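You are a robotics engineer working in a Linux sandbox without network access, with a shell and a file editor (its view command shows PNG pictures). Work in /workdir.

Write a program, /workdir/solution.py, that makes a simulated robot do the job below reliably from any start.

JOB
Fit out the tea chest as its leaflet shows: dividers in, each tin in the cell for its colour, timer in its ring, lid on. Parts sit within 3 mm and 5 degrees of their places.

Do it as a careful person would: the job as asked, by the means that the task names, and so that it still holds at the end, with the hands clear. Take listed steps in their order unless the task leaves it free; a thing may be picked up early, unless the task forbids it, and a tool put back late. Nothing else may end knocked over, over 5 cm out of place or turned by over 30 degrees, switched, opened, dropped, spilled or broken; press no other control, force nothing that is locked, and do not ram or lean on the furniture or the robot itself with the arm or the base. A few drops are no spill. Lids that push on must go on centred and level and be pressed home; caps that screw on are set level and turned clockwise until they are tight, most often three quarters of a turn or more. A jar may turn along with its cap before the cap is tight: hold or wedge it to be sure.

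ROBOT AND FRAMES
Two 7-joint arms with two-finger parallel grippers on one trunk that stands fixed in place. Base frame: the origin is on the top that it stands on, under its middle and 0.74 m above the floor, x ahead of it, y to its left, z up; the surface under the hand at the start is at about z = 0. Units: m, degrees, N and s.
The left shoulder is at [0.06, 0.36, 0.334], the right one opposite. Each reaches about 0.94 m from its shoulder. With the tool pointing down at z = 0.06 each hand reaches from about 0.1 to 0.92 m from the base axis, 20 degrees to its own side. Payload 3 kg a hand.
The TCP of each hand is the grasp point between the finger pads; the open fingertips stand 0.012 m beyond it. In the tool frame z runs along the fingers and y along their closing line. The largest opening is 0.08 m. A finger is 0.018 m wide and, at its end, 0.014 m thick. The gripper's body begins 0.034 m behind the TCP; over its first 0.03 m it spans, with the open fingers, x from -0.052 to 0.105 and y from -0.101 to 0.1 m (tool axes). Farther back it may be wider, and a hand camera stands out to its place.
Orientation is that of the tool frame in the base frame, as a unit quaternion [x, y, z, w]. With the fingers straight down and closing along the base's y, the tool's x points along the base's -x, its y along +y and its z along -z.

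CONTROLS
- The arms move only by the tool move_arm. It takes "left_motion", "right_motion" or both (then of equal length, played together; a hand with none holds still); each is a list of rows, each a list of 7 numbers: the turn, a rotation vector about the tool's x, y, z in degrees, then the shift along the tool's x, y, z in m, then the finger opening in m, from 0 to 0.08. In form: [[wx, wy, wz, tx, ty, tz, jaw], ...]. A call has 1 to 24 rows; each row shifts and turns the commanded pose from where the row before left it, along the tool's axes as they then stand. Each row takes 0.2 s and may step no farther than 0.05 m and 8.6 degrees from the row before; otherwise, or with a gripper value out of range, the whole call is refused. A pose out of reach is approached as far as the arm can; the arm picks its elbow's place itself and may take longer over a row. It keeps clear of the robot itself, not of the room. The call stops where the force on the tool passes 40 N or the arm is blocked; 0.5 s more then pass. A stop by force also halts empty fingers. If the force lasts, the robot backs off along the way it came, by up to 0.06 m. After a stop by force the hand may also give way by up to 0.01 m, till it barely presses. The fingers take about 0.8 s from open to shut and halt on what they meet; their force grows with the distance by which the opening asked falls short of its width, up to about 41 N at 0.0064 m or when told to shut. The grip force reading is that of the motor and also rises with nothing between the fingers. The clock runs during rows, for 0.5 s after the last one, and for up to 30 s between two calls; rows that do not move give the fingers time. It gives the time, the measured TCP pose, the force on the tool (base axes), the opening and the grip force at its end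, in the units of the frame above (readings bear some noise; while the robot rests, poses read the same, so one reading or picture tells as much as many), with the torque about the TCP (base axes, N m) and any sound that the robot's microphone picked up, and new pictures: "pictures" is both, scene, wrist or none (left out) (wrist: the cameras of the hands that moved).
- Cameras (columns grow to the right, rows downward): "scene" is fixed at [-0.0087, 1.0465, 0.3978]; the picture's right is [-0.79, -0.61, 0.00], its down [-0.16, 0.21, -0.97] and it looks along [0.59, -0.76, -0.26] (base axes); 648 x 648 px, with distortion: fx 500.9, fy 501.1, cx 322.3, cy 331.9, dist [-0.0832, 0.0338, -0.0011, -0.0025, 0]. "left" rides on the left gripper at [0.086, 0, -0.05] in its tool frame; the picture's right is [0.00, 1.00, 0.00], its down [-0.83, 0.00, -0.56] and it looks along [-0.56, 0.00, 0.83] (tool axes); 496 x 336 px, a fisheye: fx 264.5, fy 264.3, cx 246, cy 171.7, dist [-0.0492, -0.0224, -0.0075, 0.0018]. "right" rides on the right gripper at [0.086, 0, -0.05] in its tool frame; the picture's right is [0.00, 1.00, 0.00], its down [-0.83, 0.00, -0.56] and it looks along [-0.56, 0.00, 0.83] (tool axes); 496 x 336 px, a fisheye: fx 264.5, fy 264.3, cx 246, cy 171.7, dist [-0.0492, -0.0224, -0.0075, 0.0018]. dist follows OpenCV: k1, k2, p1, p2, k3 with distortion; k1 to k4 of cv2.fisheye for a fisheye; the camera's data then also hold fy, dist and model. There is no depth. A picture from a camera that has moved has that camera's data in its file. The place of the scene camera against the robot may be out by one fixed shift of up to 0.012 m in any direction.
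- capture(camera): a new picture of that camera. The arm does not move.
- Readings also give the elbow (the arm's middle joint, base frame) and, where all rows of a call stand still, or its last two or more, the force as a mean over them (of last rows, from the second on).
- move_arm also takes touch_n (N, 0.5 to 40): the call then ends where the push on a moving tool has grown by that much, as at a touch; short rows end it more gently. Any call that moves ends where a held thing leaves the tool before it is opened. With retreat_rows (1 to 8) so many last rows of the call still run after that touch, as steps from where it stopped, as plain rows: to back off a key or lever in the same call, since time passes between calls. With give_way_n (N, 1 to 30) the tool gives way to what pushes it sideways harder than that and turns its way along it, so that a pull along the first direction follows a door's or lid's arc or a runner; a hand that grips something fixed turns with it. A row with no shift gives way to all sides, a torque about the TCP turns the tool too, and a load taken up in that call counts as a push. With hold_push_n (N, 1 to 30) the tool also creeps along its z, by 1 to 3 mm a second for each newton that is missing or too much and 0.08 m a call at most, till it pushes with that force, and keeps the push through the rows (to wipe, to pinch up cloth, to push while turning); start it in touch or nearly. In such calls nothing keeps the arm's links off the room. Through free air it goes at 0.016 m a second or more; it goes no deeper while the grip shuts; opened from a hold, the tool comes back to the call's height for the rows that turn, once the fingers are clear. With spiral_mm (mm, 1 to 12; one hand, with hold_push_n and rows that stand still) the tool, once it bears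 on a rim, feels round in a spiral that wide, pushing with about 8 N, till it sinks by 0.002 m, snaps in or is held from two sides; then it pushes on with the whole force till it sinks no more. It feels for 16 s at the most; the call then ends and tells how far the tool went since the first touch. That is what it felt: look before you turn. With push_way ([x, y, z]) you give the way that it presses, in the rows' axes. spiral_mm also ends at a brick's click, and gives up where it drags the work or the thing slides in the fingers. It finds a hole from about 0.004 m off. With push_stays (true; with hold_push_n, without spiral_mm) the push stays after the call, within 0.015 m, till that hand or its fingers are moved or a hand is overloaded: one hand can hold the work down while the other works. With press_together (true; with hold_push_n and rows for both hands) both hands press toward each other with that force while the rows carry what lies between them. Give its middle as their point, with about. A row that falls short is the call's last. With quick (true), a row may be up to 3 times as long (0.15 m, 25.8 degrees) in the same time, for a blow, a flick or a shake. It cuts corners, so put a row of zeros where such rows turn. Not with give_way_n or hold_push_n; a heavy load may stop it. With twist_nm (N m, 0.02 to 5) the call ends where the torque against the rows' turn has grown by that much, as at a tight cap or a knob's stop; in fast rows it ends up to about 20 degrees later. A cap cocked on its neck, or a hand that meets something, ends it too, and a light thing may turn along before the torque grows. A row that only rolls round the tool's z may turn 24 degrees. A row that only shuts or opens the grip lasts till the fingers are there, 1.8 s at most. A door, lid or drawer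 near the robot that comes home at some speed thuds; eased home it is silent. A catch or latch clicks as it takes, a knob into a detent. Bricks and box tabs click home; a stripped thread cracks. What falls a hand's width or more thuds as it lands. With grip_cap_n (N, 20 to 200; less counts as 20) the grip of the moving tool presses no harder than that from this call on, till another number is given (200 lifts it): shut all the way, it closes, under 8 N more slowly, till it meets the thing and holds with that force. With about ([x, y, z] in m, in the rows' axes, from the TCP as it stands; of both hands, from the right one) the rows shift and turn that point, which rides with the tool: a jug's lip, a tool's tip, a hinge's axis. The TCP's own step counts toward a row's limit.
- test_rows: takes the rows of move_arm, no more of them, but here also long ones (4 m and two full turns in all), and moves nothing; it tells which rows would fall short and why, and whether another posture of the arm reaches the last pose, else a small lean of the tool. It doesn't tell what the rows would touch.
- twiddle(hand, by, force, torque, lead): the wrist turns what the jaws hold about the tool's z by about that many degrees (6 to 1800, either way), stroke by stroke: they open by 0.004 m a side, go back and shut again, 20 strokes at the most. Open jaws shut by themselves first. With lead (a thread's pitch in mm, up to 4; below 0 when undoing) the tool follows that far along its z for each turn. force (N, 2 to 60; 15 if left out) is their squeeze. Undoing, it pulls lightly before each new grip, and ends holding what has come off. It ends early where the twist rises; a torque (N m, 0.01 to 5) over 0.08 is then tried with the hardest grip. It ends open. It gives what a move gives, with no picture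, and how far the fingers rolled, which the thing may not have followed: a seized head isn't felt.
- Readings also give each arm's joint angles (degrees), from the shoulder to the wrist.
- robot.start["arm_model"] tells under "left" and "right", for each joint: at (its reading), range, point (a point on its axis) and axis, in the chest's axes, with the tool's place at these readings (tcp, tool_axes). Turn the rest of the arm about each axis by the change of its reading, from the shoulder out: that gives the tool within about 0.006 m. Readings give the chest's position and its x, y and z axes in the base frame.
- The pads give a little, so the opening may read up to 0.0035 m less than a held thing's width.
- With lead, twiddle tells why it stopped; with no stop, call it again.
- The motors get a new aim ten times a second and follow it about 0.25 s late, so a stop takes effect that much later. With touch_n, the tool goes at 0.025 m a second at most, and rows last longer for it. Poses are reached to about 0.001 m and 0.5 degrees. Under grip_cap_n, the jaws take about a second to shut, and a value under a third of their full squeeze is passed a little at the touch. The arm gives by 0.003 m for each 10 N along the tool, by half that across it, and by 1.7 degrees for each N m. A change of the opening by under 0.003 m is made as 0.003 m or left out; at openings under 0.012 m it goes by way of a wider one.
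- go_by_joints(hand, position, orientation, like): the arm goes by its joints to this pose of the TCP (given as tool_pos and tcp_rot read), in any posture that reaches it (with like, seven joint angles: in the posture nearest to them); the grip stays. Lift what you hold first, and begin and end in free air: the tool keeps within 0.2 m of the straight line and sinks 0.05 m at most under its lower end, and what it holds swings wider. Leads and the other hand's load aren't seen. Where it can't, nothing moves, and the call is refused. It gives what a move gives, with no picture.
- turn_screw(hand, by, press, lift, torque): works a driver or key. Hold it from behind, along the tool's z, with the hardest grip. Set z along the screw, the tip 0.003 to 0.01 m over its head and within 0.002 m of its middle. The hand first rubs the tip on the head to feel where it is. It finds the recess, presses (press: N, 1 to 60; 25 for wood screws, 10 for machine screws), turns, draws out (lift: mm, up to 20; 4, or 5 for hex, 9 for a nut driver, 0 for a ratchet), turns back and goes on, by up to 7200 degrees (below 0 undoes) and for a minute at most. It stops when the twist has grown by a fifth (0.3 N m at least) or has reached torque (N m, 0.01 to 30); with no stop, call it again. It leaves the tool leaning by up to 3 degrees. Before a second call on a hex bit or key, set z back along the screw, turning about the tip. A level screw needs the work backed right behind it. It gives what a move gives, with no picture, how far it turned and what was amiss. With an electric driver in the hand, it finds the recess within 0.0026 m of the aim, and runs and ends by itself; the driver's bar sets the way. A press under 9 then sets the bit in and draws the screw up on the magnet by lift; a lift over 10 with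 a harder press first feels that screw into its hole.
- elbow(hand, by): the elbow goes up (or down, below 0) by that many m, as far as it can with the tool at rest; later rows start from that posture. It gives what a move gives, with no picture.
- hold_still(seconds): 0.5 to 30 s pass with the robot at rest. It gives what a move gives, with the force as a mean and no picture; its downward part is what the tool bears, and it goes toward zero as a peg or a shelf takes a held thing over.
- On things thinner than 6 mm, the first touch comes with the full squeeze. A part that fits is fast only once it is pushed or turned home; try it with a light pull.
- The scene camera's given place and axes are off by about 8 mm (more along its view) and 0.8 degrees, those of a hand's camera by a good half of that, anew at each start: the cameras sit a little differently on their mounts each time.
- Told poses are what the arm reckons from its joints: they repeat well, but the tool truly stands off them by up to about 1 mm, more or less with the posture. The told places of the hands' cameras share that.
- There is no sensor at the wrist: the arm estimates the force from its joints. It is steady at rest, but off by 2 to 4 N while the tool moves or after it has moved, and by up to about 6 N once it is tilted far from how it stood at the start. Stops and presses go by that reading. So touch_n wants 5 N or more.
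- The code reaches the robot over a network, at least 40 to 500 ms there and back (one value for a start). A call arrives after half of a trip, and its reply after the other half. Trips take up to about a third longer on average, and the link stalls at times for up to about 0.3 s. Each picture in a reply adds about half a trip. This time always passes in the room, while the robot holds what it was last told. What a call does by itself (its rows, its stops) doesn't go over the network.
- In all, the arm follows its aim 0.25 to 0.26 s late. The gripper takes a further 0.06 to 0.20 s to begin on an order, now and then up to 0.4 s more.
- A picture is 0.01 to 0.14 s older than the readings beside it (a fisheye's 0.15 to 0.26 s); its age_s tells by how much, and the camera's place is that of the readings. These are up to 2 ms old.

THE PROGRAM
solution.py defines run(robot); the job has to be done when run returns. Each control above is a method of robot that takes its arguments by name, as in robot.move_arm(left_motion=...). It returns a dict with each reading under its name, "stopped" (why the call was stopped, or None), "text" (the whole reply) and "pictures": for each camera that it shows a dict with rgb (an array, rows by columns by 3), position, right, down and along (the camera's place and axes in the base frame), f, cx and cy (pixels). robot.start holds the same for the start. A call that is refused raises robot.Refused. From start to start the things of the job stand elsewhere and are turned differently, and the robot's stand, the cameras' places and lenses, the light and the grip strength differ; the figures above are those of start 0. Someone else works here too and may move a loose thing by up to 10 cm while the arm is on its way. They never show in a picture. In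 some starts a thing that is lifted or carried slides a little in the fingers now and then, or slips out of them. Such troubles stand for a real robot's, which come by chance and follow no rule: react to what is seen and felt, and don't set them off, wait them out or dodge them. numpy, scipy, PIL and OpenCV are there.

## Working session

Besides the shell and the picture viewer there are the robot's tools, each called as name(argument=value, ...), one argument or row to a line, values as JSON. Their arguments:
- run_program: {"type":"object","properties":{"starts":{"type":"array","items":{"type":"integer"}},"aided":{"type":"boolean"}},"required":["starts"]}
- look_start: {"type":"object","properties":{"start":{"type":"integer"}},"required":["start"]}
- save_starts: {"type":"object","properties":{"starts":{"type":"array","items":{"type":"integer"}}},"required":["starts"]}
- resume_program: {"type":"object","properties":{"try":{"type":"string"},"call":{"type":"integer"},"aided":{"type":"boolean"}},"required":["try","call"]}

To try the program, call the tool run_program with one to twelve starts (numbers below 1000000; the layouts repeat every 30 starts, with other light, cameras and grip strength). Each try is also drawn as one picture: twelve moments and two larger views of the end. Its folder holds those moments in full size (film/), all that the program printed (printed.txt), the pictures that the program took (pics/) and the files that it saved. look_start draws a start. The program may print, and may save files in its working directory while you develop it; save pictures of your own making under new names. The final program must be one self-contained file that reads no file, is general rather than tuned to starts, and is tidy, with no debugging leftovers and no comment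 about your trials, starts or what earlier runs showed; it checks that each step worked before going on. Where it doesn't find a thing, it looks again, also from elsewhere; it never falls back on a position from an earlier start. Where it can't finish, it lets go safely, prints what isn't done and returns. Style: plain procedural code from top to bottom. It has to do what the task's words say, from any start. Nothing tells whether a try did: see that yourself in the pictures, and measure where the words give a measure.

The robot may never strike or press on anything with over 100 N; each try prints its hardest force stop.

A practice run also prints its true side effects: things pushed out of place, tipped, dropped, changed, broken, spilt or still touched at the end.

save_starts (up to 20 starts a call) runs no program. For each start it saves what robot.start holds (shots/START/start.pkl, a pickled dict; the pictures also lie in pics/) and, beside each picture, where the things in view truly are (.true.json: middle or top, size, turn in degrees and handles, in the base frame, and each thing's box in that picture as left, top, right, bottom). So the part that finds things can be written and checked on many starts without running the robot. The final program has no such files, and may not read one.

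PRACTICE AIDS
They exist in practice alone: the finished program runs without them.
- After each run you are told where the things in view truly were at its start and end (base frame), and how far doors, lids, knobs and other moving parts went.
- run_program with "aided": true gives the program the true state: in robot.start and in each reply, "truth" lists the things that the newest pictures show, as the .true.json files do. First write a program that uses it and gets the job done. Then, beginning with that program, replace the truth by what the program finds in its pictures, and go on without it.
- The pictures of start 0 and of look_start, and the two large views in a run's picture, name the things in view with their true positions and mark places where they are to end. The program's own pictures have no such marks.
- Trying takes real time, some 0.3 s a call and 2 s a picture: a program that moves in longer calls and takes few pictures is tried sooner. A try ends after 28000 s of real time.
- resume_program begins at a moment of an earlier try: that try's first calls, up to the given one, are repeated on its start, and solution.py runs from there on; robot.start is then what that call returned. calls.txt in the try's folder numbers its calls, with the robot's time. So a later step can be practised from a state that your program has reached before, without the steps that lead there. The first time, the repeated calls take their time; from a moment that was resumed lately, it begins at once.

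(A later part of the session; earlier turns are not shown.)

run_program(
  starts=[0,1,3,4,5,9,12,15,18,21,25,28],
  aided=true,
)

```text
start 0: the program ran to its end; ended at 668 s after 472 calls; force stops 0; side effects: none; picture: runs/011_start0/film.png
truly, at the start (base frame, m): tea chest middle [0.326, 0.045, 0.031], turned -96.0 degrees; short divider middle [0.253, -0.255, 0.029], turned 13.0 degrees; short divider middle [0.301, -0.243, 0.029], turned 13.0 degrees; red tea tin middle [0.446, 0.476, 0.041], turned 137.0 degrees; green tea tin middle [0.358, 0.447, 0.041], turned -23.0 degrees; blue tea tin middle [0.457, 0.341, 0.041], turned 103.0 degrees; yellow tea tin middle [0.261, 0.39, 0.041], turned -148.0 degrees; black tea tin middle [0.371, 0.309, 0.041], turned -80.0 degrees; orange tea tin middle [0.278, 0.292, 0.041], turned -80.0 degrees; sand timer middle [0.375, -0.389, 0.039], turned 2.0 degrees; tea chest lid middle [0.412, -0.251, 0.034], turned -77.0 degrees; tea chest leaflet middle [0.572, 0.041, 0.133], turned -89.0 degrees; parts tray middle [0.363, 0.37, 0.007], turned -80.0 degrees; parts tray middle [0.338, -0.278, 0.01], turned -77.0 degrees; filter jug lid middle [0.93, 0.04, 0.393], turned 40.0 degrees; water filter jug middle [0.946, 0.054, 0.225], turned 40.0 degrees
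truly, at the end (base frame, m): tea chest middle [0.304, 0.228, 0.031], turned -95.0 degrees; long divider middle [0.306, 0.251, 0.035], turned -95.0 degrees; short divider middle [0.309, 0.281, 0.035], turned 85.0 degrees; short divider middle [0.306, 0.221, 0.063], turned 85.0 degrees; red tea tin middle [0.342, 0.308, 0.047], turned -5.0 degrees; green tea tin middle [0.336, 0.248, 0.047], turned -95.0 degrees; blue tea tin middle [0.329, 0.19, 0.047], turned 85.0 degrees; yellow tea tin middle [0.282, 0.313, 0.047], turned 85.0 degrees; black tea tin middle [0.276, 0.254, 0.047], turned 175.0 degrees; orange tea tin middle [0.271, 0.193, 0.047], turned 175.0 degrees; tea chest lid middle [0.324, 0.057, 0.06], turned -96.0 degrees; parts tray middle [0.379, 0.476, 0.007], turned -96.0 degrees
1.5, 0.5, -1.7] [0.315, -0.0539, 0.1158] 0.0346
437  elbow right [-36.4, 54.2, 84.6, 144.3, -68.3, 70.0, 0.1] 0.512 -> [-19.8, 12.4, 68.9, 149.0, -30.1, 39.8, -24.6] 0.6359 tool moved 0.7 mm
440  fit [440] timer 32 0.62 d(-0.2 1.4 -0.1 | -0.0 0.1 1.2) AT(124.6 -1.3 9.9 | -165.0 0.1 1.2); chest 252 0.66 d(1.2 0.4 -0.1 | 0.2 0.3 0.2) 
440 > pick_up right lid t=611 real 918
442  plan_grasp s0 [14. 10.  0.] open 0.046
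445  fit [445] lid 262 0.68 d(-1.7 2.6 1.3 | -0.0 -0.0 -0.0) 
447  fit [447] lid 296 0.89 d(1.6 -0.2 -2.5 | 0.0 -0.2 0.1) 
449  set_jaw 0.0000 -> 0.0274 40.6 N
450 > set_in right lid t=627 real 936
459  fit [454, 457] lid 315 0.77 d(4.9 1.6 -0.5 | 0.0 -5.0 2.2); chest 183 0.18 d(3.1 -0.3 -0.2 | 2.2 -0.0 0.0) 
461  approach True h16 part in chest (3.7 1.1 71.7 | -0.3 -0.5 0.2) F [0.3, -13.3, -0.5]
462    !! move_arm stopped in row 4 (right hand): the force on the tool changed by as much as was asked; the commanded pose now lies on the row's line, as far along as the tool got {} [-0.1, -3.4, -2.0] [0.3306, 0.0623, 0.1232] 0.0277
462   move short right by (-0.4 -3.3 -6.1 | 0.6 -0.2 0.2) joints [-4.9, 26.9, 57.2, 134.7, -18.0, 35.3, 69.0]
462  approach False h10 part in chest (4.3 1.7 69.6 | -0.6 -0.4 0.1) F [-0.1, -3.4, -2.0]
463    !! move_arm stopped in row 3 (right hand): the force on the tool changed by as much as was asked; the commanded pose now lies on the row's line, as far along as the tool got {} [0.6, -5.3, -1.2] [0.3307, 0.0619, 0.1208] 0.0277
463   move short right by (0.9 -3.2 -12.9 | 0.9 -0.2 0.3) joints [-4.4, 27.0, 56.6, 134.7, -18.2, 35.1, 69.3]
463  approach False h1 part in chest (4.8 1.8 67.2 | -0.8 -0.5 0.1) F [0.6, -5.3, -1.2]
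464   !! move_arm stopped in row 7 (right hand): the force on the tool changed by as much as was asked; the commanded pose now lies on the row's line, as far along as the tool got {} [-0.7, 0.5, -3.0] [0.3309, 0.0601, 0.1146] 0.0274
464  move short right by (0.9 -1.4 -5.8 | -0.5 0.1 -0.4) joints [-4.0, 27.6, 55.7, 135.1, -18.6, 33.8, 68.6]
465  set_jaw 0.0360 -> 0.0356 0.0 N
467  !! elbow None {'right hand out of reach, approached as far as the arm can': 'row 1'} [0.1, 0.3, -0.2] [0.3308, 0.0594, 0.1448] 0.0356
467  elbow right [-9.0, 23.6, 61.7, 135.5, -13.7, 37.1, 65.9] 0.6078 -> [5.6, 16.4, 48.0, 135.7, 0.8, 36.2, 55.6] 0.622 tool moved 0.2 mm
470  fit [470] lid 175 0.49 d(5.0 -3.0 -1.4 | -0.0 1.5 -1.5) AT(5.0 -3.0 52.6 | -0.0 1.5 -1.5); chest 42 0.05 d(0.1 1.0 0.0 | -1.7 0.0 -0.0) 
472 end real 1028

start 1: the program ran to its end; ended at 478 s after 416 calls; force stops 0; side effects: none; picture: runs/011_start1/film.png
truly, at the start (base frame, m): tea chest middle [0.341, -0.053, 0.031], turned -97.0 degrees; long divider middle [0.224, -0.442, 0.029], turned -74.0 degrees; short divider middle [0.261, -0.388, 0.029], turned 16.0 degrees; short divider middle [0.309, -0.374, 0.029], turned 16.0 degrees; red tea tin middle [0.474, 0.357, 0.041], turned 104.0 degrees; green tea tin middle [0.348, 0.358, 0.041], turned 36.0 degrees; blue tea tin middle [0.485, 0.246, 0.041], turned -61.0 degrees; yellow tea tin middle [0.246, 0.289, 0.041], turned -150.0 degrees; black tea tin middle [0.367, 0.169, 0.041], turned 3.0 degrees; orange tea tin middle [0.142, 0.192, 0.037], turned -89.0 degrees; sand timer middle [0.316, -0.497, 0.039], turned -74.0 degrees; tea chest lid middle [0.42, -0.376, 0.034], turned -74.0 degrees; tea chest leaflet middle [0.565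, -0.076, 0.133], turned -86.0 degrees; parts tray middle [0.364, 0.27, 0.007], turned -85.0 degrees; filter hopper middle [0.93, -0.06, 0.313], turned 40.0 degrees; water filter jug middle [0.946, -0.046, 0.225], turned 40.0 degrees
truly, at the end (base frame, m): tea chest middle [0.319, -0.067, 0.031], turned -105.0 degrees; long divider middle [0.296, -0.026, 0.039], turned 75.0 degrees; short divider middle [0.376, 0.015, 0.05], turned 75.0 degrees; short divider middle [0.3, -0.091, 0.058], turned 50.0 degrees; red tea tin middle [0.346, -0.079, 0.037], turned 5.0 degrees; green tea tin middle [0.349, -0.102, 0.099], turned -131.0 degrees; blue tea tin middle [0.44, -0.055, 0.027], turned 39.0 degrees; yellow tea tin middle [0.304, -0.024, 0.084], turned 177.0 degrees; black tea tin middle [0.36, -0.015, 0.073], turned 174.0 degrees; orange tea tin middle [0.142, 0.192, 0.037], turned -89.0 degrees; sand timer middle [0.316, -0.497, 0.039], turned -74.0 degrees; tea chest lid middle [0.419, -0.376, 0.034], turned -74.0 degrees; parts tray middle [0.347, -0.407, 0.01], turned -74.0 degrees
he tool changed by as much as was asked; the commanded pose now lies on the row's line, as far along as the tool got {} [-1.0, -1.3, 0.2] [0.3314, -0.0353, 0.1521] 0.033
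308   move short left by (4.9 4.9 -10.0 | -0.2 -1.5 -0.2) joints [77.6, 10.5, -20.4, 133.9, -2.8, 46.4, -29.6]
308  approach False h60 part in chest (-1.0 -24.9 80.7 | 0.1 -1.5 0.2) F [-1.0, -1.3, 0.2]
309    !! move_arm stopped in row 3 (left hand): the force on the tool changed by as much as was asked; the commanded pose now lies on the row's line, as far along as the tool got {} [-0.6, -0.9, 0.0] [0.3312, -0.0362, 0.1521] 0.033
309   move short left by (5.4 4.6 -16.0 | -0.2 -1.4 -0.1) joints [77.5, 10.6, -20.3, 133.7, -2.9, 46.5, -29.4]
309  approach False h54 part in chest (-0.2 -25.2 80.7 | 0.1 -1.4 0.2) F [-0.6, -0.9, 0.0]
310    !! move_arm stopped in row 3 (left hand): the force on the tool changed by as much as was asked; the commanded pose now lies on the row's line, as far along as the tool got {} [-0.9, -0.9, 0.2] [0.3315, -0.0364, 0.1519] 0.033
310   move short left by (17.1 4.4 -67.8 | -0.2 -0.9 -0.2) joints [77.4, 10.8, -20.1, 133.4, -3.2, 47.0, -29.1]
310  approach False h1 part in chest (-0.6 -24.7 80.5 | 0.1 -0.9 0.3) F [-0.9, -0.9, 0.2]
311  set_jaw 0.0420 -> 0.0420 0.1 N
315  fit [315] black tin 16 0.12 d(-0.6 -0.2 -0.2 | 0.2 -0.4 0.1) AT(-0.6 -30.3 9.8 | 0.2 -0.4 0.1); chest 260 0.15 d(-1.6 -2.7 0.1 | 0.7 -0.0 0.0) 
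315 > pick_up left orange tin t=428 real 682
353  plan_grasp s0 [-88.  25.  -0.] open 0.052
356  fit [356] orange tin 137 0.88 d(0.4 -0.5 -0.4 | -0.4 -0.1 0.0) 
357   !! move_arm None {'left hand out of reach, approached as far as the arm can': "row 3 (row 3: the arm would meet the robot's body; short by 0.004 m and 0.0 degrees)"} [0.2, -0.2, -0.4] [0.1427, 0.1926, 0.1254] 0.0519
357  move short left by (14.0 1.2 -26.0 | -0.3 -0.0 0.1) joints [122.7, -47.8, -70.2, 173.8, -53.7, 73.1, 21.1]
357 pick_up FAILED
358 set_jaw 0.0520 -> 0.0519 0.0 N
359 travel FAILED left (110.0 277.4 316.9 | 110.0 -18.0 180.0)
360 travel FAILED left (104.2 293.1 374.5 | 110.0 -18.0 180.0)
366 fit [363, 366] orange tin 109 0.94 d(0.6 -0.9 -0.4 | 0.7 0.7 -0.5) 
366 > pick_up left orange tin t=454 real 721
405  plan_grasp s0 [-73.  26.  -0.] open 0.052
406  travel FAILED left (141.7 190.5 131.6 | 106.5 -25.8 -179.7)
406 pick_up FAILED
407 set_jaw 0.0520 -> 0.0519 0.0 N
416 fit [410, 413, 416] orange tin 162 0.76 d(0.8 -0.9 -0.5 | 0.3 0.4 -0.8) 
not done: orange tin
416 end real 753

start 3: the program ran to its end; ended at 412 s after 221 calls; force stops 0; side effects: teas blue is still touched; picture: runs/011_start3/film.png
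truly, at the start (base frame, m): tea chest middle [0.295, 0.0, 0.031], turned -90.0 degrees; long divider middle [0.251, -0.408, 0.029], turned -71.0 degrees; short divider middle [0.285, -0.352, 0.029], turned 19.0 degrees; short divider middle [0.332, -0.336, 0.029], turned 19.0 degrees; red tea tin middle [0.427, 0.374, 0.041], turned -79.0 degrees; green tea tin middle [0.302, 0.398, 0.041], turned 126.0 degrees; blue tea tin middle [0.445, 0.279, 0.041], turned -79.0 degrees; yellow tea tin middle [0.212, 0.325, 0.041], turned -79.0 degrees; black tea tin middle [0.343, 0.225, 0.041], turned 118.0 degrees; orange tea tin middle [0.26, 0.232, 0.041], turned -2.0 degrees; sand timer middle [0.346, -0.458, 0.039], turned -71.0 degrees; tea chest lid middle [0.443, -0.332, 0.034], turned -71.0 degrees; tea chest leaflet middle [0.572, -0.025, 0.133], turned -83.0 degrees; filter hopper middle [0.93, -0.01, 0.313], turned 40.0 degrees; filter jug lid middle [0.93, -0.01, 0.393], turned 40.0 degrees; parts tray middle [0.345, 0.323, 0.007], turned -79.0 degrees
truly, at the end (base frame, m): tea chest middle [0.276, -0.007, 0.031], turned -98.0 degrees; long divider middle [0.259, 0.026, 0.058], turned 63.0 degrees; short divider middle [0.255, -0.003, 0.076], turned 163.0 degrees; short divider middle [0.244, -0.026, 0.07], turned 55.0 degrees; red tea tin middle [0.317, 0.069, 0.047], turned 172.0 degrees; green tea tin middle [0.292, -0.002, 0.076], turned -18.0 degrees; blue tea tin middle [0.334, -0.032, 0.122], turned 173.0 degrees; yellow tea tin middle [0.212, 0.325, 0.041], turned -79.0 degrees; black tea tin middle [0.343, 0.225, 0.041], turned 118.0 degrees; orange tea tin middle [0.26, 0.232, 0.041], turned -2.0 degrees; sand timer middle [0.346, -0.458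, 0.039], turned -71.0 degrees; tea chest lid middle [0.443, -0.332, 0.034], turned -71.0 degrees; tea chest leaflet middle [0.572, -0.025, 0.133], turned -83.0 degrees; parts tray middle [0.372, -0.367, 0.01], turned -71.0 degrees; parts tray middle [0.345, 0.323, 0.007], turned -79.0 degrees
[2.3, -2.2, 1.2]
179  set_jaw 0.0420 -> 0.0421 0.0 N
181  !! elbow None {'left hand out of reach, approached as far as the arm can': 'row 1'} [-0.1, -0.1, 0.3] [0.3004, -0.5992, 0.3421] 0.0798
181  elbow left [-32.0, -22.9, 86.1, 153.3, 26.0, 39.8, -59.0] 0.6269 -> [-13.9, -6.8, 63.5, 154.3, -1.5, 36.3, -39.0] 0.652 tool moved 0.3 mm
184  fit [184] red tin 64 0.41 d(-0.5 -0.9 0.6 | 0.3 -0.6 0.7) AT(-61.1 30.6 10.6 | -89.7 -0.6 0.7); chest 303 0.72 d(0.0 -0.9 0.4 | -0.1 -0.0 -0.1) 
184 > pick_up left green tin t=347 real 509
186  plan_grasp s0 [37. 11.  2.] open 0.052
189  fit [189] green tin 150 0.87 d(-0.5 -0.2 -0.7 | -0.2 0.1 -0.2) 
191  fit [191] green tin 189 0.86 d(0.1 -0.1 -0.3 | 0.0 0.2 -0.3) 
193  set_jaw 0.0000 -> 0.0333 41.1 N
194 > set_in left green tin t=364 real 532
199  fit [199] green tin 168 0.89 d(-3.3 0.5 0.4 | -0.2 1.6 -0.4); chest 385 0.84 d(0.5 0.4 0.1 | 0.0 -0.2 -0.2) 
200  approach True h60 part in chest (2.4 32.5 71.8 | 89.9 -0.3 -0.3) F [2.6, -0.8, 5.3]
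201  approach True h54 part in chest (2.1 31.8 64.7 | 89.9 -0.2 -0.2) F [1.5, -1.6, 4.7]
202    !! move_arm stopped in row 5 (left hand): the force on the tool changed by as much as was asked; the commanded pose now lies on the row's line, as far along as the tool got {} [3.0, -2.0, 4.2] [0.3267, 0.0209, 0.1307] 0.0331
202   move short left by (6.9 2.7 -48.4 | 0.0 -0.3 -0.1) joints [-46.3, -25.3, 104.2, 144.5, 28.7, 40.7, -55.6]
202  approach False h1 part in chest (2.2 31.7 59.5 | 89.9 -0.1 -0.3) F [3.0, -2.0, 4.2]
203  set_jaw 0.0420 -> 0.0423 0.5 N
205  !! elbow None {'left hand out of reach, approached as far as the arm can': 'row 1'} [-0.7, 2.2, 0.7] [0.3004, -0.5992, 0.3421] 0.0798
205  elbow left [-37.2, -24.1, 93.9, 144.5, 25.2, 44.6, -53.7] 0.62 -> [-42.1, -7.1, 96.7, 145.5, 0.4, 41.0, -35.6] 0.646 tool moved 0.2 mm
208  fit [208] green tin 16 0.19 d(2.1 0.0 1.5 | 0.2 2.1 0.1) AT(-0.0 32.2 11.5 | 90.2 2.1 0.1); chest 281 0.74 d(-0.4 -0.5 0.0 | 0.0 0.1 0.0) 
208 > pick_up left blue tin t=389 real 583
210  plan_grasp s0 [10. 10. -0.] open 0.052
213  fit [213] blue tin 151 0.89 d(0.7 -0.1 -0.2 | 0.3 0.0 0.1) 
215  fit [215] blue tin 185 0.85 d(-0.3 0.2 -0.3 | -0.0 0.0 0.3) 
217  set_jaw 0.0000 -> 0.0331 41.1 N
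218 > set_in left blue tin t=406 real 605
221   move short left by (-3.9 6.0 -8.8 | -0.0 -0.8 -1.7) joints [-58.9, -18.7, 117.4, 135.5, 15.0, 43.6, -42.8]
221  travel FAILED left (324.2 -35.5 148.3 | 90.3 -9.6 179.8)
221 set_in FAILED
not done: blue tin
221 end real 618

start 4: the program ran to its end; ended at 125 s after 87 calls; force stops 0; side effects: teas long is still touched; picture: runs/011_start4/film.png
truly, at the start (base frame, m): tea chest middle [0.4, 0.063, 0.031], turned -89.0 degrees; short divider middle [0.32, -0.247, 0.029], turned 12.0 degrees; red tea tin middle [0.407, 0.417, 0.041], turned 103.0 degrees; green tea tin middle [0.326, 0.459, 0.041], turned -175.0 degrees; blue tea tin middle [0.446, 0.324, 0.041], turned -78.0 degrees; yellow tea tin middle [0.251, 0.388, 0.041], turned 100.0 degrees; black tea tin middle [0.34, 0.369, 0.041], turned -75.0 degrees; orange tea tin middle [0.262, 0.285, 0.041], turned -78.0 degrees; sand timer middle [0.319, -0.37, 0.039], turned -78.0 degrees; tea chest lid middle [0.43, -0.256, 0.034], turned -78.0 degrees; tea chest leaflet middle [0.595, 0.034, 0.133], turned -90.0 degrees; filter hopper middle [0.93, 0.04, 0.313], turned 40.0 degrees; water filter jug middle [0.946, 0.054, 0.225], turned 40.0 degrees; filter jug lid middle [0.93, 0.04, 0.393], turned 40.0 degrees; parts tray middle [0.345, 0.365, 0.007], turned -78.0 degrees; coffee bean jar lid middle [0.92, 0.2, 0.256], turned 180.0 degrees
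truly, at the end (base frame, m): tea chest middle [0.4, 0.063, 0.031], turned -89.0 degrees; long divider middle [0.319, -0.247, 0.119], turned -78.0 degrees; short divider middle [0.271, -0.257, 0.029], turned 12.0 degrees; short divider middle [0.32, -0.247, 0.029], turned 12.0 degrees; red tea tin middle [0.407, 0.417, 0.041], turned 103.0 degrees; green tea tin middle [0.326, 0.459, 0.041], turned -175.0 degrees; blue tea tin middle [0.446, 0.324, 0.041], turned -78.0 degrees; yellow tea tin middle [0.251, 0.388, 0.041], turned 100.0 degrees; black tea tin middle [0.34, 0.369, 0.041], turned -75.0 degrees; orange tea tin middle [0.262, 0.285, 0.041], turned -78.0 degrees; sand timer middle [0.319, -0.37, 0.039], turned -78.0 degrees; tea chest lid middle [0.43, -0.256, 0.034], turned -78.0 degrees; parts tray middle [0.356, -0.282, 0.01], turned -78.0 degrees; tea chest leaflet middle [0.595, 0.034, 0.133], turned -90.0 degrees; parts tray middle [0.345, 0.365, 0.007], turned -78.0 degrees
 21 fit [6, 9, 12, 15, 18, 21] chest 2214 0.83 d(-0.1 0.1 0.4 | 0.3 0.0 0.0) mount(0.7 5.8 5.1 | 0.3 0.1 0.2)
 30 fit [24, 27, 30] red tin 130 0.94 d(-0.3 0.3 -0.2 | -0.3 0.2 -0.2) 
 30 fit [24, 27, 30] green tin 163 0.72 d(0.4 0.9 -0.2 | 0.8 -0.4 0.8) 
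 30 fit [24, 27, 30] blue tin 144 0.94 d(-0.1 -0.3 -0.1 | -0.0 0.1 -0.4) 
 30 fit [24, 27, 30] yellow tin 113 0.89 d(-0.0 -0.3 -1.1 | -0.7 -0.9 -0.4) 
 30 fit [24, 27, 30] black tin 139 0.90 d(-0.1 -0.2 0.2 | 0.5 0.7 -0.3) 
 30 fit [24, 27, 30] orange tin 154 0.87 d(0.5 0.7 -0.4 | 0.1 -0.2 0.7) 
 50 fit [35, 38, 41, 44, 47, 50] chest 2171 0.87 d(0.4 1.0 -0.1 | -0.1 0.0 0.0) mount(3.2 -4.4 -8.7 | 0.1 0.4 0.1)
 60 fit [54, 57, 60] long divider 204 0.86 d(0.7 0.2 0.0 | 0.1 -0.0 0.0) 
 60 fit [54, 57, 60] first short divider 172 0.87 d(0.6 -0.1 -0.0 | 0.1 -0.0 0.0) 
 60 fit [54, 57, 60] second short divider 143 0.96 d(-0.1 -0.3 0.2 | 0.2 0.0 0.0) 
 60 fit [54, 57, 60] timer 57 0.70 d(-0.1 0.1 0.0 | 0.1 -0.0 -0.0) 
 60 fit [54, 57, 60] lid 333 0.75 d(0.0 0.0 0.3 | 0.2 0.0 0.2) 
 62 > pick_up right long divider t=102 real 131
 76  plan_grasp s60 [102.  32.  -0.] open 0.022
 79  fit [79] long divider 156 0.95 d(-2.3 -0.2 0.1 | 0.1 -0.0 -0.1) 
 81  fit [81] long divider 119 0.92 d(0.0 0.1 0.1 | 0.0 0.0 -0.0) 
 83  set_jaw 0.0000 -> 0.0040 25.6 N
 84 > set_in right long divider t=122 real 165
 87    !! move_arm None {'right hand out of reach, approached as far as the arm can': "row 8 (row 8: the arm would meet the robot's body; short by 0.025 m and 7.0 degrees)"} [0.0, -2.8, -1.1] [0.3063, -0.1868, 0.1415] 0.004
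 87   move short right by (185.3 -249.7 91.4 | -72.8 27.0 36.2) joints [-25.7, -80.6, 94.1, 157.8, 58.1, 73.3, -97.6]
 87  travel FAILED right (460.1 97.8 121.4 | -169.0 -31.7 -179.9)
 87 set_in FAILED
not done: long divider
 87 end real 172

start 5: the program ran to its end; ended at 313 s after 221 calls; force stops 0; side effects: teas blue is still touched; picture: runs/011_start5/film.png
truly, at the start (base frame, m): tea chest middle [0.355, -0.034, 0.031], turned -87.0 degrees; long divider middle [0.235, -0.409, 0.029], turned -76.0 degrees; short divider middle [0.274, -0.356, 0.029], turned 14.0 degrees; short divider middle [0.322, -0.343, 0.029], turned 14.0 degrees; red tea tin middle [0.447, 0.383, 0.041], turned -172.0 degrees; green tea tin middle [0.348, 0.313, 0.041], turned -78.0 degrees; blue tea tin middle [0.491, 0.269, 0.041], turned 107.0 degrees; yellow tea tin middle [0.224, 0.317, 0.041], turned -147.0 degrees; black tea tin middle [0.368, 0.219, 0.041], turned -78.0 degrees; orange tea tin middle [0.276, 0.199, 0.041], turned -78.0 degrees; sand timer middle [0.325, -0.466, 0.039], turned -76.0 degrees; tea chest lid middle [0.433, -0.348, 0.034], turned -76.0 degrees; tea chest leaflet middle [0.587, -0.054, 0.133], turned -88.0 degrees; parts tray middle [0.359, 0.279, 0.007], turned -78.0 degrees; instant coffee jar lid middle [0.92, 0.22, 0.256], turned 180.0 degrees; filter hopper middle [0.93, -0.06, 0.313], turned 40.0 degrees
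truly, at the end (base frame, m): tea chest middle [0.355, -0.034, 0.031], turned -87.0 degrees; long divider middle [0.354, -0.006, 0.056], turned 91.0 degrees; short divider middle [0.355, 0.019, 0.073], turned 93.0 degrees; short divider middle [0.357, -0.04, 0.062], turned 93.0 degrees; green tea tin middle [0.337, -0.014, 0.115], turned -179.0 degrees; blue tea tin middle [0.391, -0.069, 0.121], turned -5.0 degrees; yellow tea tin middle [0.224, 0.317, 0.041], turned -147.0 degrees; black tea tin middle [0.368, 0.219, 0.041], turned -78.0 degrees; orange tea tin middle [0.276, 0.199, 0.041], turned -78.0 degrees; sand timer middle [0.325, -0.466, 0.039], turned -76.0 degrees; tea chest lid middle [0.432, -0.348, 0.034], turned -76.0 degrees; tea chest leaflet middle [0.587, -0.054, 0.133], turned -88.0 degrees; parts tray middle [0.359, -0.377, 0.01], turned -76.0 degrees; parts tray middle [0.359, 0.279, 0.007], turned -78.0 degrees
F [-0.9, 2.1, 1.1]
180  set_jaw 0.0420 -> 0.0421 0.0 N
182  !! elbow None {'left hand out of reach, approached as far as the arm can': 'row 1'} [-0.2, 0.5, -0.1] [0.2986, -0.6001, 0.3396] 0.0796
182  elbow left [-21.0, 14.1, 64.9, 141.5, -29.3, 43.6, -18.7] 0.6322 -> [-10.9, 10.2, 55.2, 142.0, -23.3, 41.8, -23.0] 0.6369 tool moved 0.1 mm
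185  fit [185] red tin 12 0.83 d(1.0 -1.5 1.0 | -0.2 0.8 1.5) AT(-61.2 31.6 11.0 | 179.8 0.8 1.5); chest 299 0.70 d(-0.1 -0.3 0.1 | -0.1 0.1 -0.0) 
185 > pick_up left green tin t=264 real 404
187  plan_grasp s0 [12. 11.  1.] open 0.052
190  fit [190] green tin 151 0.79 d(0.2 0.5 -0.5 | 0.3 -0.0 0.1) 
192  fit [192] green tin 187 0.84 d(-0.3 0.4 -0.4 | -0.1 -0.1 0.3) 
194  set_jaw 0.0000 -> 0.0334 34.3 N
195 > set_in left green tin t=277 real 421
199  fit [199] green tin 158 0.30 d(0.4 -0.1 0.5 | 0.9 0.1 -0.3); chest 349 0.70 d(0.3 0.3 -0.2 | 0.0 -0.2 -0.1) 
200  approach True h60 part in chest (1.3 31.2 72.5 | -89.8 0.6 0.0) F [1.5, 0.8, 7.1]
201  approach True h54 part in chest (2.2 31.3 67.4 | -89.8 0.4 0.0) F [2.8, -1.2, 8.4]
202    !! move_arm stopped in row 8 (left hand): the force on the tool changed by as much as was asked; the commanded pose now lies on the row's line, as far along as the tool got {} [0.9, 1.0, -0.6] [0.3861, -0.0113, 0.121] 0.0329
202   move short left by (2.4 1.5 -40.5 | 0.3 -0.3 -0.8) joints [0.7, 22.3, 48.4, 132.0, -32.9, 44.8, -13.9]
202  approach False h1 part in chest (4.8 32.7 51.0 | -90.4 0.8 0.3) F [0.9, 1.0, -0.6]
203  set_jaw 0.0420 -> 0.0421 0.0 N
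205  !! elbow None {'left hand out of reach, approached as far as the arm can': 'row 1'} [0.2, 0.3, 0.1] [0.2986, -0.6002, 0.3396] 0.0796
205  elbow left [-2.2, 17.6, 52.1, 132.3, -27.3, 47.1, -17.8] 0.6201 -> [10.0, 14.1, 39.8, 132.8, -21.0, 45.3, -22.2] 0.6249 tool moved 0.1 mm
208  fit [208] green tin 20 0.40 d(0.1 -2.0 -0.5 | 0.4 -0.1 1.4) AT(-2.0 30.0 9.5 | -89.6 -0.1 1.4); chest 282 0.76 d(-0.4 -0.2 0.2 | -0.1 0.1 0.0) 
208 > pick_up left blue tin t=296 real 456
210  plan_grasp s0 [17. 11.  0.] open 0.052
213  fit [213] blue tin 149 0.89 d(-0.0 -0.1 0.2 | 0.4 -0.0 -0.2) 
215  fit [215] blue tin 185 0.95 d(0.1 -0.3 0.3 | -0.0 0.0 -0.1) 
217  set_jaw 0.0000 -> 0.0331 34.2 N
218 > set_in left blue tin t=308 real 472
221   move short left by (-2.9 1.9 -9.1 | -0.2 -0.3 -0.2) joints [15.6, 22.2, 39.5, 121.2, -24.6, 52.0, -15.3]
221  travel FAILED left (388.7 -68.3 149.1 | 93.5 -9.6 179.8)
221 set_in FAILED
not done: blue tin
221 end real 483

start 9: the program ran to its end; ended at 337 s after 246 calls; force stops 0; side effects: teas yellow is still touched; picture: runs/011_start9/film.png
truly, at the start (base frame, m): tea chest middle [0.343, 0.144, 0.031], turned -94.0 degrees; short divider middle [0.301, -0.155, 0.029], turned 12.0 degrees; red tea tin middle [0.441, 0.596, 0.041], turned 106.0 degrees; green tea tin middle [0.328, 0.552, 0.041], turned -174.0 degrees; blue tea tin middle [0.495, 0.473, 0.041], turned -93.0 degrees; yellow tea tin middle [0.262, 0.488, 0.041], turned -77.0 degrees; black tea tin middle [0.376, 0.416, 0.041], turned -77.0 degrees; orange tea tin middle [0.284, 0.394, 0.041], turned -77.0 degrees; sand timer middle [0.373, -0.301, 0.039], turned -91.0 degrees; tea chest lid middle [0.411, -0.164, 0.034], turned -78.0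 degrees; tea chest leaflet middle [0.579, 0.123, 0.133], turned -90.0 degrees; filter hopper middle [0.93, 0.14, 0.313], turned 40.0 degrees; filter jug lid middle [0.93, 0.14, 0.393], turned 40.0 degrees; water filter jug middle [0.946, 0.154, 0.225], turned 40.0 degrees; parts tray middle [0.366, 0.476, 0.007], turned -77.0 degrees; coffee bean jar lid middle [0.92, 0.3, 0.256], turned 180.0 degrees
truly, at the end (base frame, m): tea chest middle [0.342, 0.142, 0.031], turned -94.0 degrees; long divider middle [0.345, 0.169, 0.057], turned -96.0 degrees; short divider middle [0.348, 0.194, 0.076], turned 85.0 degrees; short divider middle [0.342, 0.135, 0.064], turned 85.0 degrees; red tea tin middle [0.379, 0.223, 0.047], turned 86.0 degrees; green tea tin middle [0.322, 0.165, 0.115], turned -87.0 degrees; blue tea tin middle [0.368, 0.101, 0.091], turned 174.0 degrees; yellow tea tin middle [0.263, 0.488, 0.066], turned -77.0 degrees; black tea tin middle [0.376, 0.416, 0.041], turned -77.0 degrees; orange tea tin middle [0.284, 0.394, 0.041], turned -77.0 degrees; sand timer middle [0.373, -0.301, 0.039], turned -91.0 degrees; tea chest lid middle [0.411, -0.164, 0.034], turned -78.0 degrees; parts tray middle [0.366, 0.476, 0.007], turned -77.0 degrees; striped tea towel middle [0.236, 0.428, -0.23], its own corners [[0.153, 0.256, -0.244], [0.334, 0.239, -0.244], [0.291, 0.571, -0.244], [0.114, 0.612, -0.244]], 47% lying open; wash-up caddy middle [0.445, 0.564, -0.232], turned -90.0 degrees
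green tin t=274 real 427
194  fit [194] green tin 172 0.16 d(-1.3 0.3 -1.4 | -0.2 -1.0 -0.1); chest 285 0.63 d(0.8 -0.7 0.3 | -0.0 0.0 -0.2) 
195  approach True h60 part in chest (1.8 32.4 72.6 | 180.0 -0.2 -0.5) F [1.2, 0.0, 7.8]
196  approach True h54 part in chest (2.4 32.8 67.2 | 180.0 -0.1 -0.6) F [0.4, 0.1, 11.0]
197    !! move_arm stopped in row 7 (left hand): the force on the tool changed by as much as was asked; the commanded pose now lies on the row's line, as far along as the tool got {} [1.0, -0.2, -0.4] [0.3768, 0.1606, 0.1262] 0.0329
197   move short left by (2.2 2.8 -43.6 | 0.2 -0.0 -0.8) joints [22.7, -2.9, 10.8, 158.2, -15.5, 29.2, -47.3]
197  approach False h1 part in chest (4.8 33.8 54.1 | 179.6 0.0 -0.7) F [1.0, -0.2, -0.4]
198  set_jaw 0.0420 -> 0.0418 0.1 N
202  fit [202] green tin 21 0.43 d(1.3 -0.0 -0.3 | 0.3 0.9 0.1) AT(-1.3 30.1 9.7 | -179.7 0.9 0.1); chest 290 0.74 d(-0.4 0.3 0.3 | -0.0 -0.0 0.0) 
202 > pick_up left blue tin t=292 real 462
204  plan_grasp s0 [-3. 11. -1.] open 0.052
207  fit [207] blue tin 153 0.88 d(1.3 0.4 -0.7 | -0.3 -0.0 0.4) 
209  fit [209] blue tin 194 0.94 d(-0.3 0.1 0.0 | 0.0 -0.0 0.3) 
211  set_jaw 0.0000 -> 0.0332 33.8 N
212 > set_in left blue tin t=304 real 479
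216  fit [216] blue tin 179 0.76 d(-1.5 0.4 0.3 | -0.4 0.0 0.7); chest 162 0.48 d(0.7 -0.4 -0.2 | -0.2 0.0 -0.1) 
217  approach True h60 part in chest (60.8 30.9 70.1 | -90.0 0.3 0.2) F [1.2, -0.4, -0.3]
218  approach True h54 part in chest (60.7 30.9 64.1 | -90.0 0.3 0.2) F [-0.4, 1.0, 0.4]
219    !! move_arm stopped in row 5 (left hand): the force on the tool changed by as much as was asked; the commanded pose now lies on the row's line, as far along as the tool got {} [-2.9, 0.2, 1.3] [0.3694, 0.1024, 0.1288] 0.0332
219   move short left by (7.8 0.4 -45.1 | -0.0 -0.2 -0.3) joints [23.5, 1.4, 17.7, 151.5, -15.0, 34.1, -39.6]
219  approach False h1 part in chest (60.9 31.0 56.4 | -90.0 0.3 0.2) F [-2.9, 0.2, 1.3]
220  set_jaw 0.0420 -> 0.0421 0.0 N
224  fit [224] blue tin 20 0.05 d(0.3 0.0 -0.2 | 0.1 0.2 0.1) AT(60.2 29.8 9.8 | -89.9 0.2 0.1); chest 275 0.74 d(-0.6 0.1 0.2 | 0.2 0.0 -0.0) 
224 > pick_up left yellow tin t=321 real 517
226  plan_grasp s0 [14. 10.  1.] open 0.052
229  fit [229] yellow tin 152 0.84 d(0.6 0.1 -0.3 | -0.5 -0.0 0.1) 
231  fit [231] yellow tin 193 0.84 d(0.0 0.2 0.2 | -0.1 -0.1 0.1) 
233  set_jaw 0.0000 -> 0.0332 34.0 N
234 > set_in left yellow tin t=336 real 537
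246 set_in FAILED
not done: yellow tin
246 end real 543

start 12: the program ran to its end; ended at 411 s after 460 calls; force stops 0; side effects: none; picture: runs/011_start12/film.png
truly, at the start (base frame, m): tea chest middle [0.341, 0.15, 0.031], turned -81.0 degrees; long divider middle [0.212, -0.203, 0.029], turned -78.0 degrees; short divider middle [0.253, -0.152, 0.029], turned 12.0 degrees; short divider middle [0.302, -0.142, 0.029], turned 12.0 degrees; red tea tin middle [0.426, 0.518, 0.041], turned -78.0 degrees; green tea tin middle [0.334, 0.498, 0.041], turned -78.0 degrees; blue tea tin middle [0.446, 0.424, 0.041], turned -78.0 degrees; yellow tea tin middle [0.209, 0.505, 0.045], turned -136.0 degrees; black tea tin middle [0.354, 0.405, 0.041], turned -78.0 degrees; orange tea tin middle [0.262, 0.385, 0.041], turned -78.0 degrees; sand timer middle [0.325, -0.299, 0.039], turned 19.0 degrees; tea chest lid middle [0.412, -0.152, 0.034], turned -78.0 degrees; tea chest leaflet middle [0.58, 0.135, 0.133], turned -90.0 degrees; parts tray middle [0.345, 0.465, 0.007], turned -78.0 degrees; parts tray middle [0.338, -0.178, 0.01], turned -78.0 degrees
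truly, at the end (base frame, m): tea chest middle [0.341, 0.15, 0.031], turned -81.0 degrees; long divider middle [0.337, 0.174, 0.065], turned -80.0 degrees; short divider middle [0.332, 0.202, 0.069], turned 99.0 degrees; short divider middle [0.342, 0.14, 0.086], turned 115.0 degrees; red tea tin middle [0.357, 0.238, 0.047], turned -170.0 degrees; green tea tin middle [0.305, 0.165, 0.072], turned -168.0 degrees; blue tea tin middle [0.366, 0.179, 0.047], turned -170.0 degrees; yellow tea tin middle [0.209, 0.508, 0.045], turned -136.0 degrees; black tea tin middle [0.354, 0.405, 0.041], turned -78.0 degrees; orange tea tin middle [0.262, 0.385, 0.041], turned -78.0 degrees; sand timer middle [0.325, -0.299, 0.039], turned 19.0 degrees; tea chest lid middle [0.412, -0.152, 0.034], turned -78.0 degrees; parts tray middle [0.345, 0.465, 0.007], turned -78.0 degrees
1 | -0.4 -0.1 0.2) 
371  fit [371] blue tin 183 0.91 d(0.1 -0.2 0.3 | 0.0 -0.1 0.2) 
373  set_jaw 0.0000 -> 0.0335 26.9 N
374 > set_in left blue tin t=346 real 558
378  fit [378] blue tin 165 0.29 d(0.8 1.9 1.1 | -0.9 0.8 1.7); chest 279 0.30 d(3.4 0.7 -0.3 | -0.2 0.1 0.0) 
379    !! move_arm stopped in row 3 (left hand): the force on the tool changed by as much as was asked; the commanded pose now lies on the row's line, as far along as the tool got {} [-2.0, -1.8, -1.4] [0.3771, 0.121, 0.1488] 0.0331
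379   move short left by (4.8 -2.3 -5.7 | -0.1 -0.6 -0.1) joints [18.7, -1.9, 20.2, 150.7, -9.8, 40.1, -33.0]
379  approach False h60 part in chest (57.4 27.8 76.6 | -89.9 0.1 0.6) F [-2.0, -1.8, -1.4]
380    !! move_arm stopped in row 3 (left hand): the force on the tool changed by as much as was asked; the commanded pose now lies on the row's line, as far along as the tool got {} [-1.0, -0.7, -0.3] [0.3779, 0.1211, 0.1482] 0.0331
380   move short left by (5.8 -1.5 -11.1 | 0.2 0.1 -0.4) joints [18.7, -1.6, 20.3, 150.3, -11.0, 40.6, -32.3]
380  approach False h54 part in chest (56.6 29.0 76.0 | -90.3 0.4 -0.1) F [-1.0, -0.7, -0.3]
381    !! move_arm stopped in row 2 (left hand): the force on the tool changed by as much as was asked; the commanded pose now lies on the row's line, as far along as the tool got {} [-1.1, 0.2, 0.5] [0.3773, 0.1209, 0.148] 0.0331
381   move short left by (16.5 -2.4 -63.1 | 0.1 0.1 -0.6) joints [18.8, -1.6, 20.4, 150.5, -11.2, 40.4, -31.9]
381  approach False h1 part in chest (56.7 28.5 75.8 | -90.2 0.5 -0.1) F [-1.1, 0.2, 0.5]
382  set_jaw 0.0420 -> 0.0421 0.0 N
386  fit [386] blue tin 20 0.05 d(0.1 0.3 0.2 | 0.0 0.2 -0.4) AT(60.5 30.0 10.2 | -90.0 0.2 -0.4); chest 268 0.66 d(-3.5 -0.8 0.2 | 0.2 0.0 0.1) 
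386 > pick_up left yellow tin t=362 real 592
397  plan_grasp s0 [13. 16.  0.] open 0.052
400  fit [400] yellow tin 124 0.40 d(-1.1 -2.5 0.2 | 2.1 -0.1 0.0) 
400 pick_up FAILED
401 set_jaw 0.0520 -> 0.0518 0.1 N
402 travel FAILED left (114.2 523.8 316.9 | 170.0 -18.0 180.0)
409 travel FAILED left (173.3 421.2 316.9 | -110.0 -18.0 -180.0)
412 fit [405, 408, 412] yellow tin 126 0.58 d(-0.8 0.4 3.9 | 0.3 -1.2 0.9) 
412 > pick_up left yellow tin t=386 real 627
447  plan_grasp s0 [44. 26. -1.] open 0.052
450  fit [450] yellow tin 137 0.50 d(0.1 -0.1 -0.1 | 0.4 0.0 0.0) 
450 pick_up FAILED
451 set_jaw 0.0520 -> 0.0518 0.0 N
460 fit [454, 457, 460] yellow tin 181 0.89 d(5.1 0.0 3.9 | 0.2 -9.1 -0.2) 
not done: yellow tin
460 end real 660

start 15: the program ran to its end; ended at 165 s after 136 calls; force stops 0; side effects: teas cross is still touched; picture: runs/011_start15/film.png
truly, at the start (base frame, m): tea chest middle [0.336, 0.002, 0.031], turned -86.0 degrees; long divider middle [0.233, -0.382, 0.029], turned -75.0 degrees; short divider middle [0.271, -0.329, 0.029], turned 15.0 degrees; short divider middle [0.319, -0.316, 0.029], turned 15.0 degrees; red tea tin middle [0.482, 0.388, 0.041], turned 31.0 degrees; green tea tin middle [0.348, 0.373, 0.041], turned -42.0 degrees; blue tea tin middle [0.472, 0.278, 0.041], turned -80.0 degrees; yellow tea tin middle [0.27, 0.339, 0.041], turned -80.0 degrees; black tea tin middle [0.378, 0.285, 0.041], turned -93.0 degrees; orange tea tin middle [0.287, 0.244, 0.041], turned -80.0 degrees; sand timer middle [0.323, -0.439, 0.039], turned -76.0 degrees; tea chest lid middle [0.43, -0.321, 0.034], turned -75.0 degrees; tea chest leaflet middle [0.583, -0.025, 0.133], turned -87.0 degrees; parts tray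 middle [0.372, 0.322, 0.007], turned -80.0 degrees; instant coffee jar lid middle [0.92, 0.27, 0.256], turned 180.0 degrees; instant coffee jar middle [0.92, 0.27, 0.19], turned 180.0 degrees
truly, at the end (base frame, m): tea chest middle [0.336, 0.002, 0.031], turned -86.0 degrees; long divider middle [0.333, 0.038, 0.058], turned 93.0 degrees; short divider middle [0.269, -0.329, 0.054], turned 14.0 degrees; short divider middle [0.318, -0.317, 0.029], turned 14.0 degrees; red tea tin middle [0.482, 0.388, 0.041], turned 31.0 degrees; green tea tin middle [0.348, 0.373, 0.041], turned -42.0 degrees; blue tea tin middle [0.472, 0.278, 0.041], turned -80.0 degrees; yellow tea tin middle [0.27, 0.339, 0.041], turned -80.0 degrees; black tea tin middle [0.378, 0.285, 0.041], turned -93.0 degrees; orange tea tin middle [0.287, 0.244, 0.041], turned -80.0 degrees; sand timer middle [0.322, -0.44, 0.039], turned -76.0 degrees; tea chest lid middle [0.429, -0.321, 0.034], turned -76.0 degrees; parts tray middle [0.356, -0.35, 0.01], turned -76.0 degrees; tea chest leaflet middle [0.583, -0.025, 0.133], turned -87.0 degrees; parts tray middle [0.372, 0.322, 0.007], turned -80.0 degrees
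0 | -0.6 -0.0 0.0) 
 59 fit [53, 56, 59] timer 61 0.61 d(-0.1 -0.1 0.0 | -0.3 0.0 -0.0) 
 59 fit [53, 56, 59] lid 377 0.78 d(-0.1 -0.5 0.4 | -0.5 0.1 0.2) 
 61 > pick_up right long divider t=95 real 121
 70  plan_grasp s70 [-76.  25.   0.] open 0.022
 73  fit [73] long divider 144 0.86 d(-1.0 0.0 0.2 | 0.0 -0.0 -0.0) 
 75  fit [75] long divider 168 0.85 d(-0.1 -0.0 0.5 | -0.1 -0.0 -0.1) 
 77  set_jaw 0.0000 -> 0.0034 25.4 N
 78 > set_in right long divider t=111 real 147
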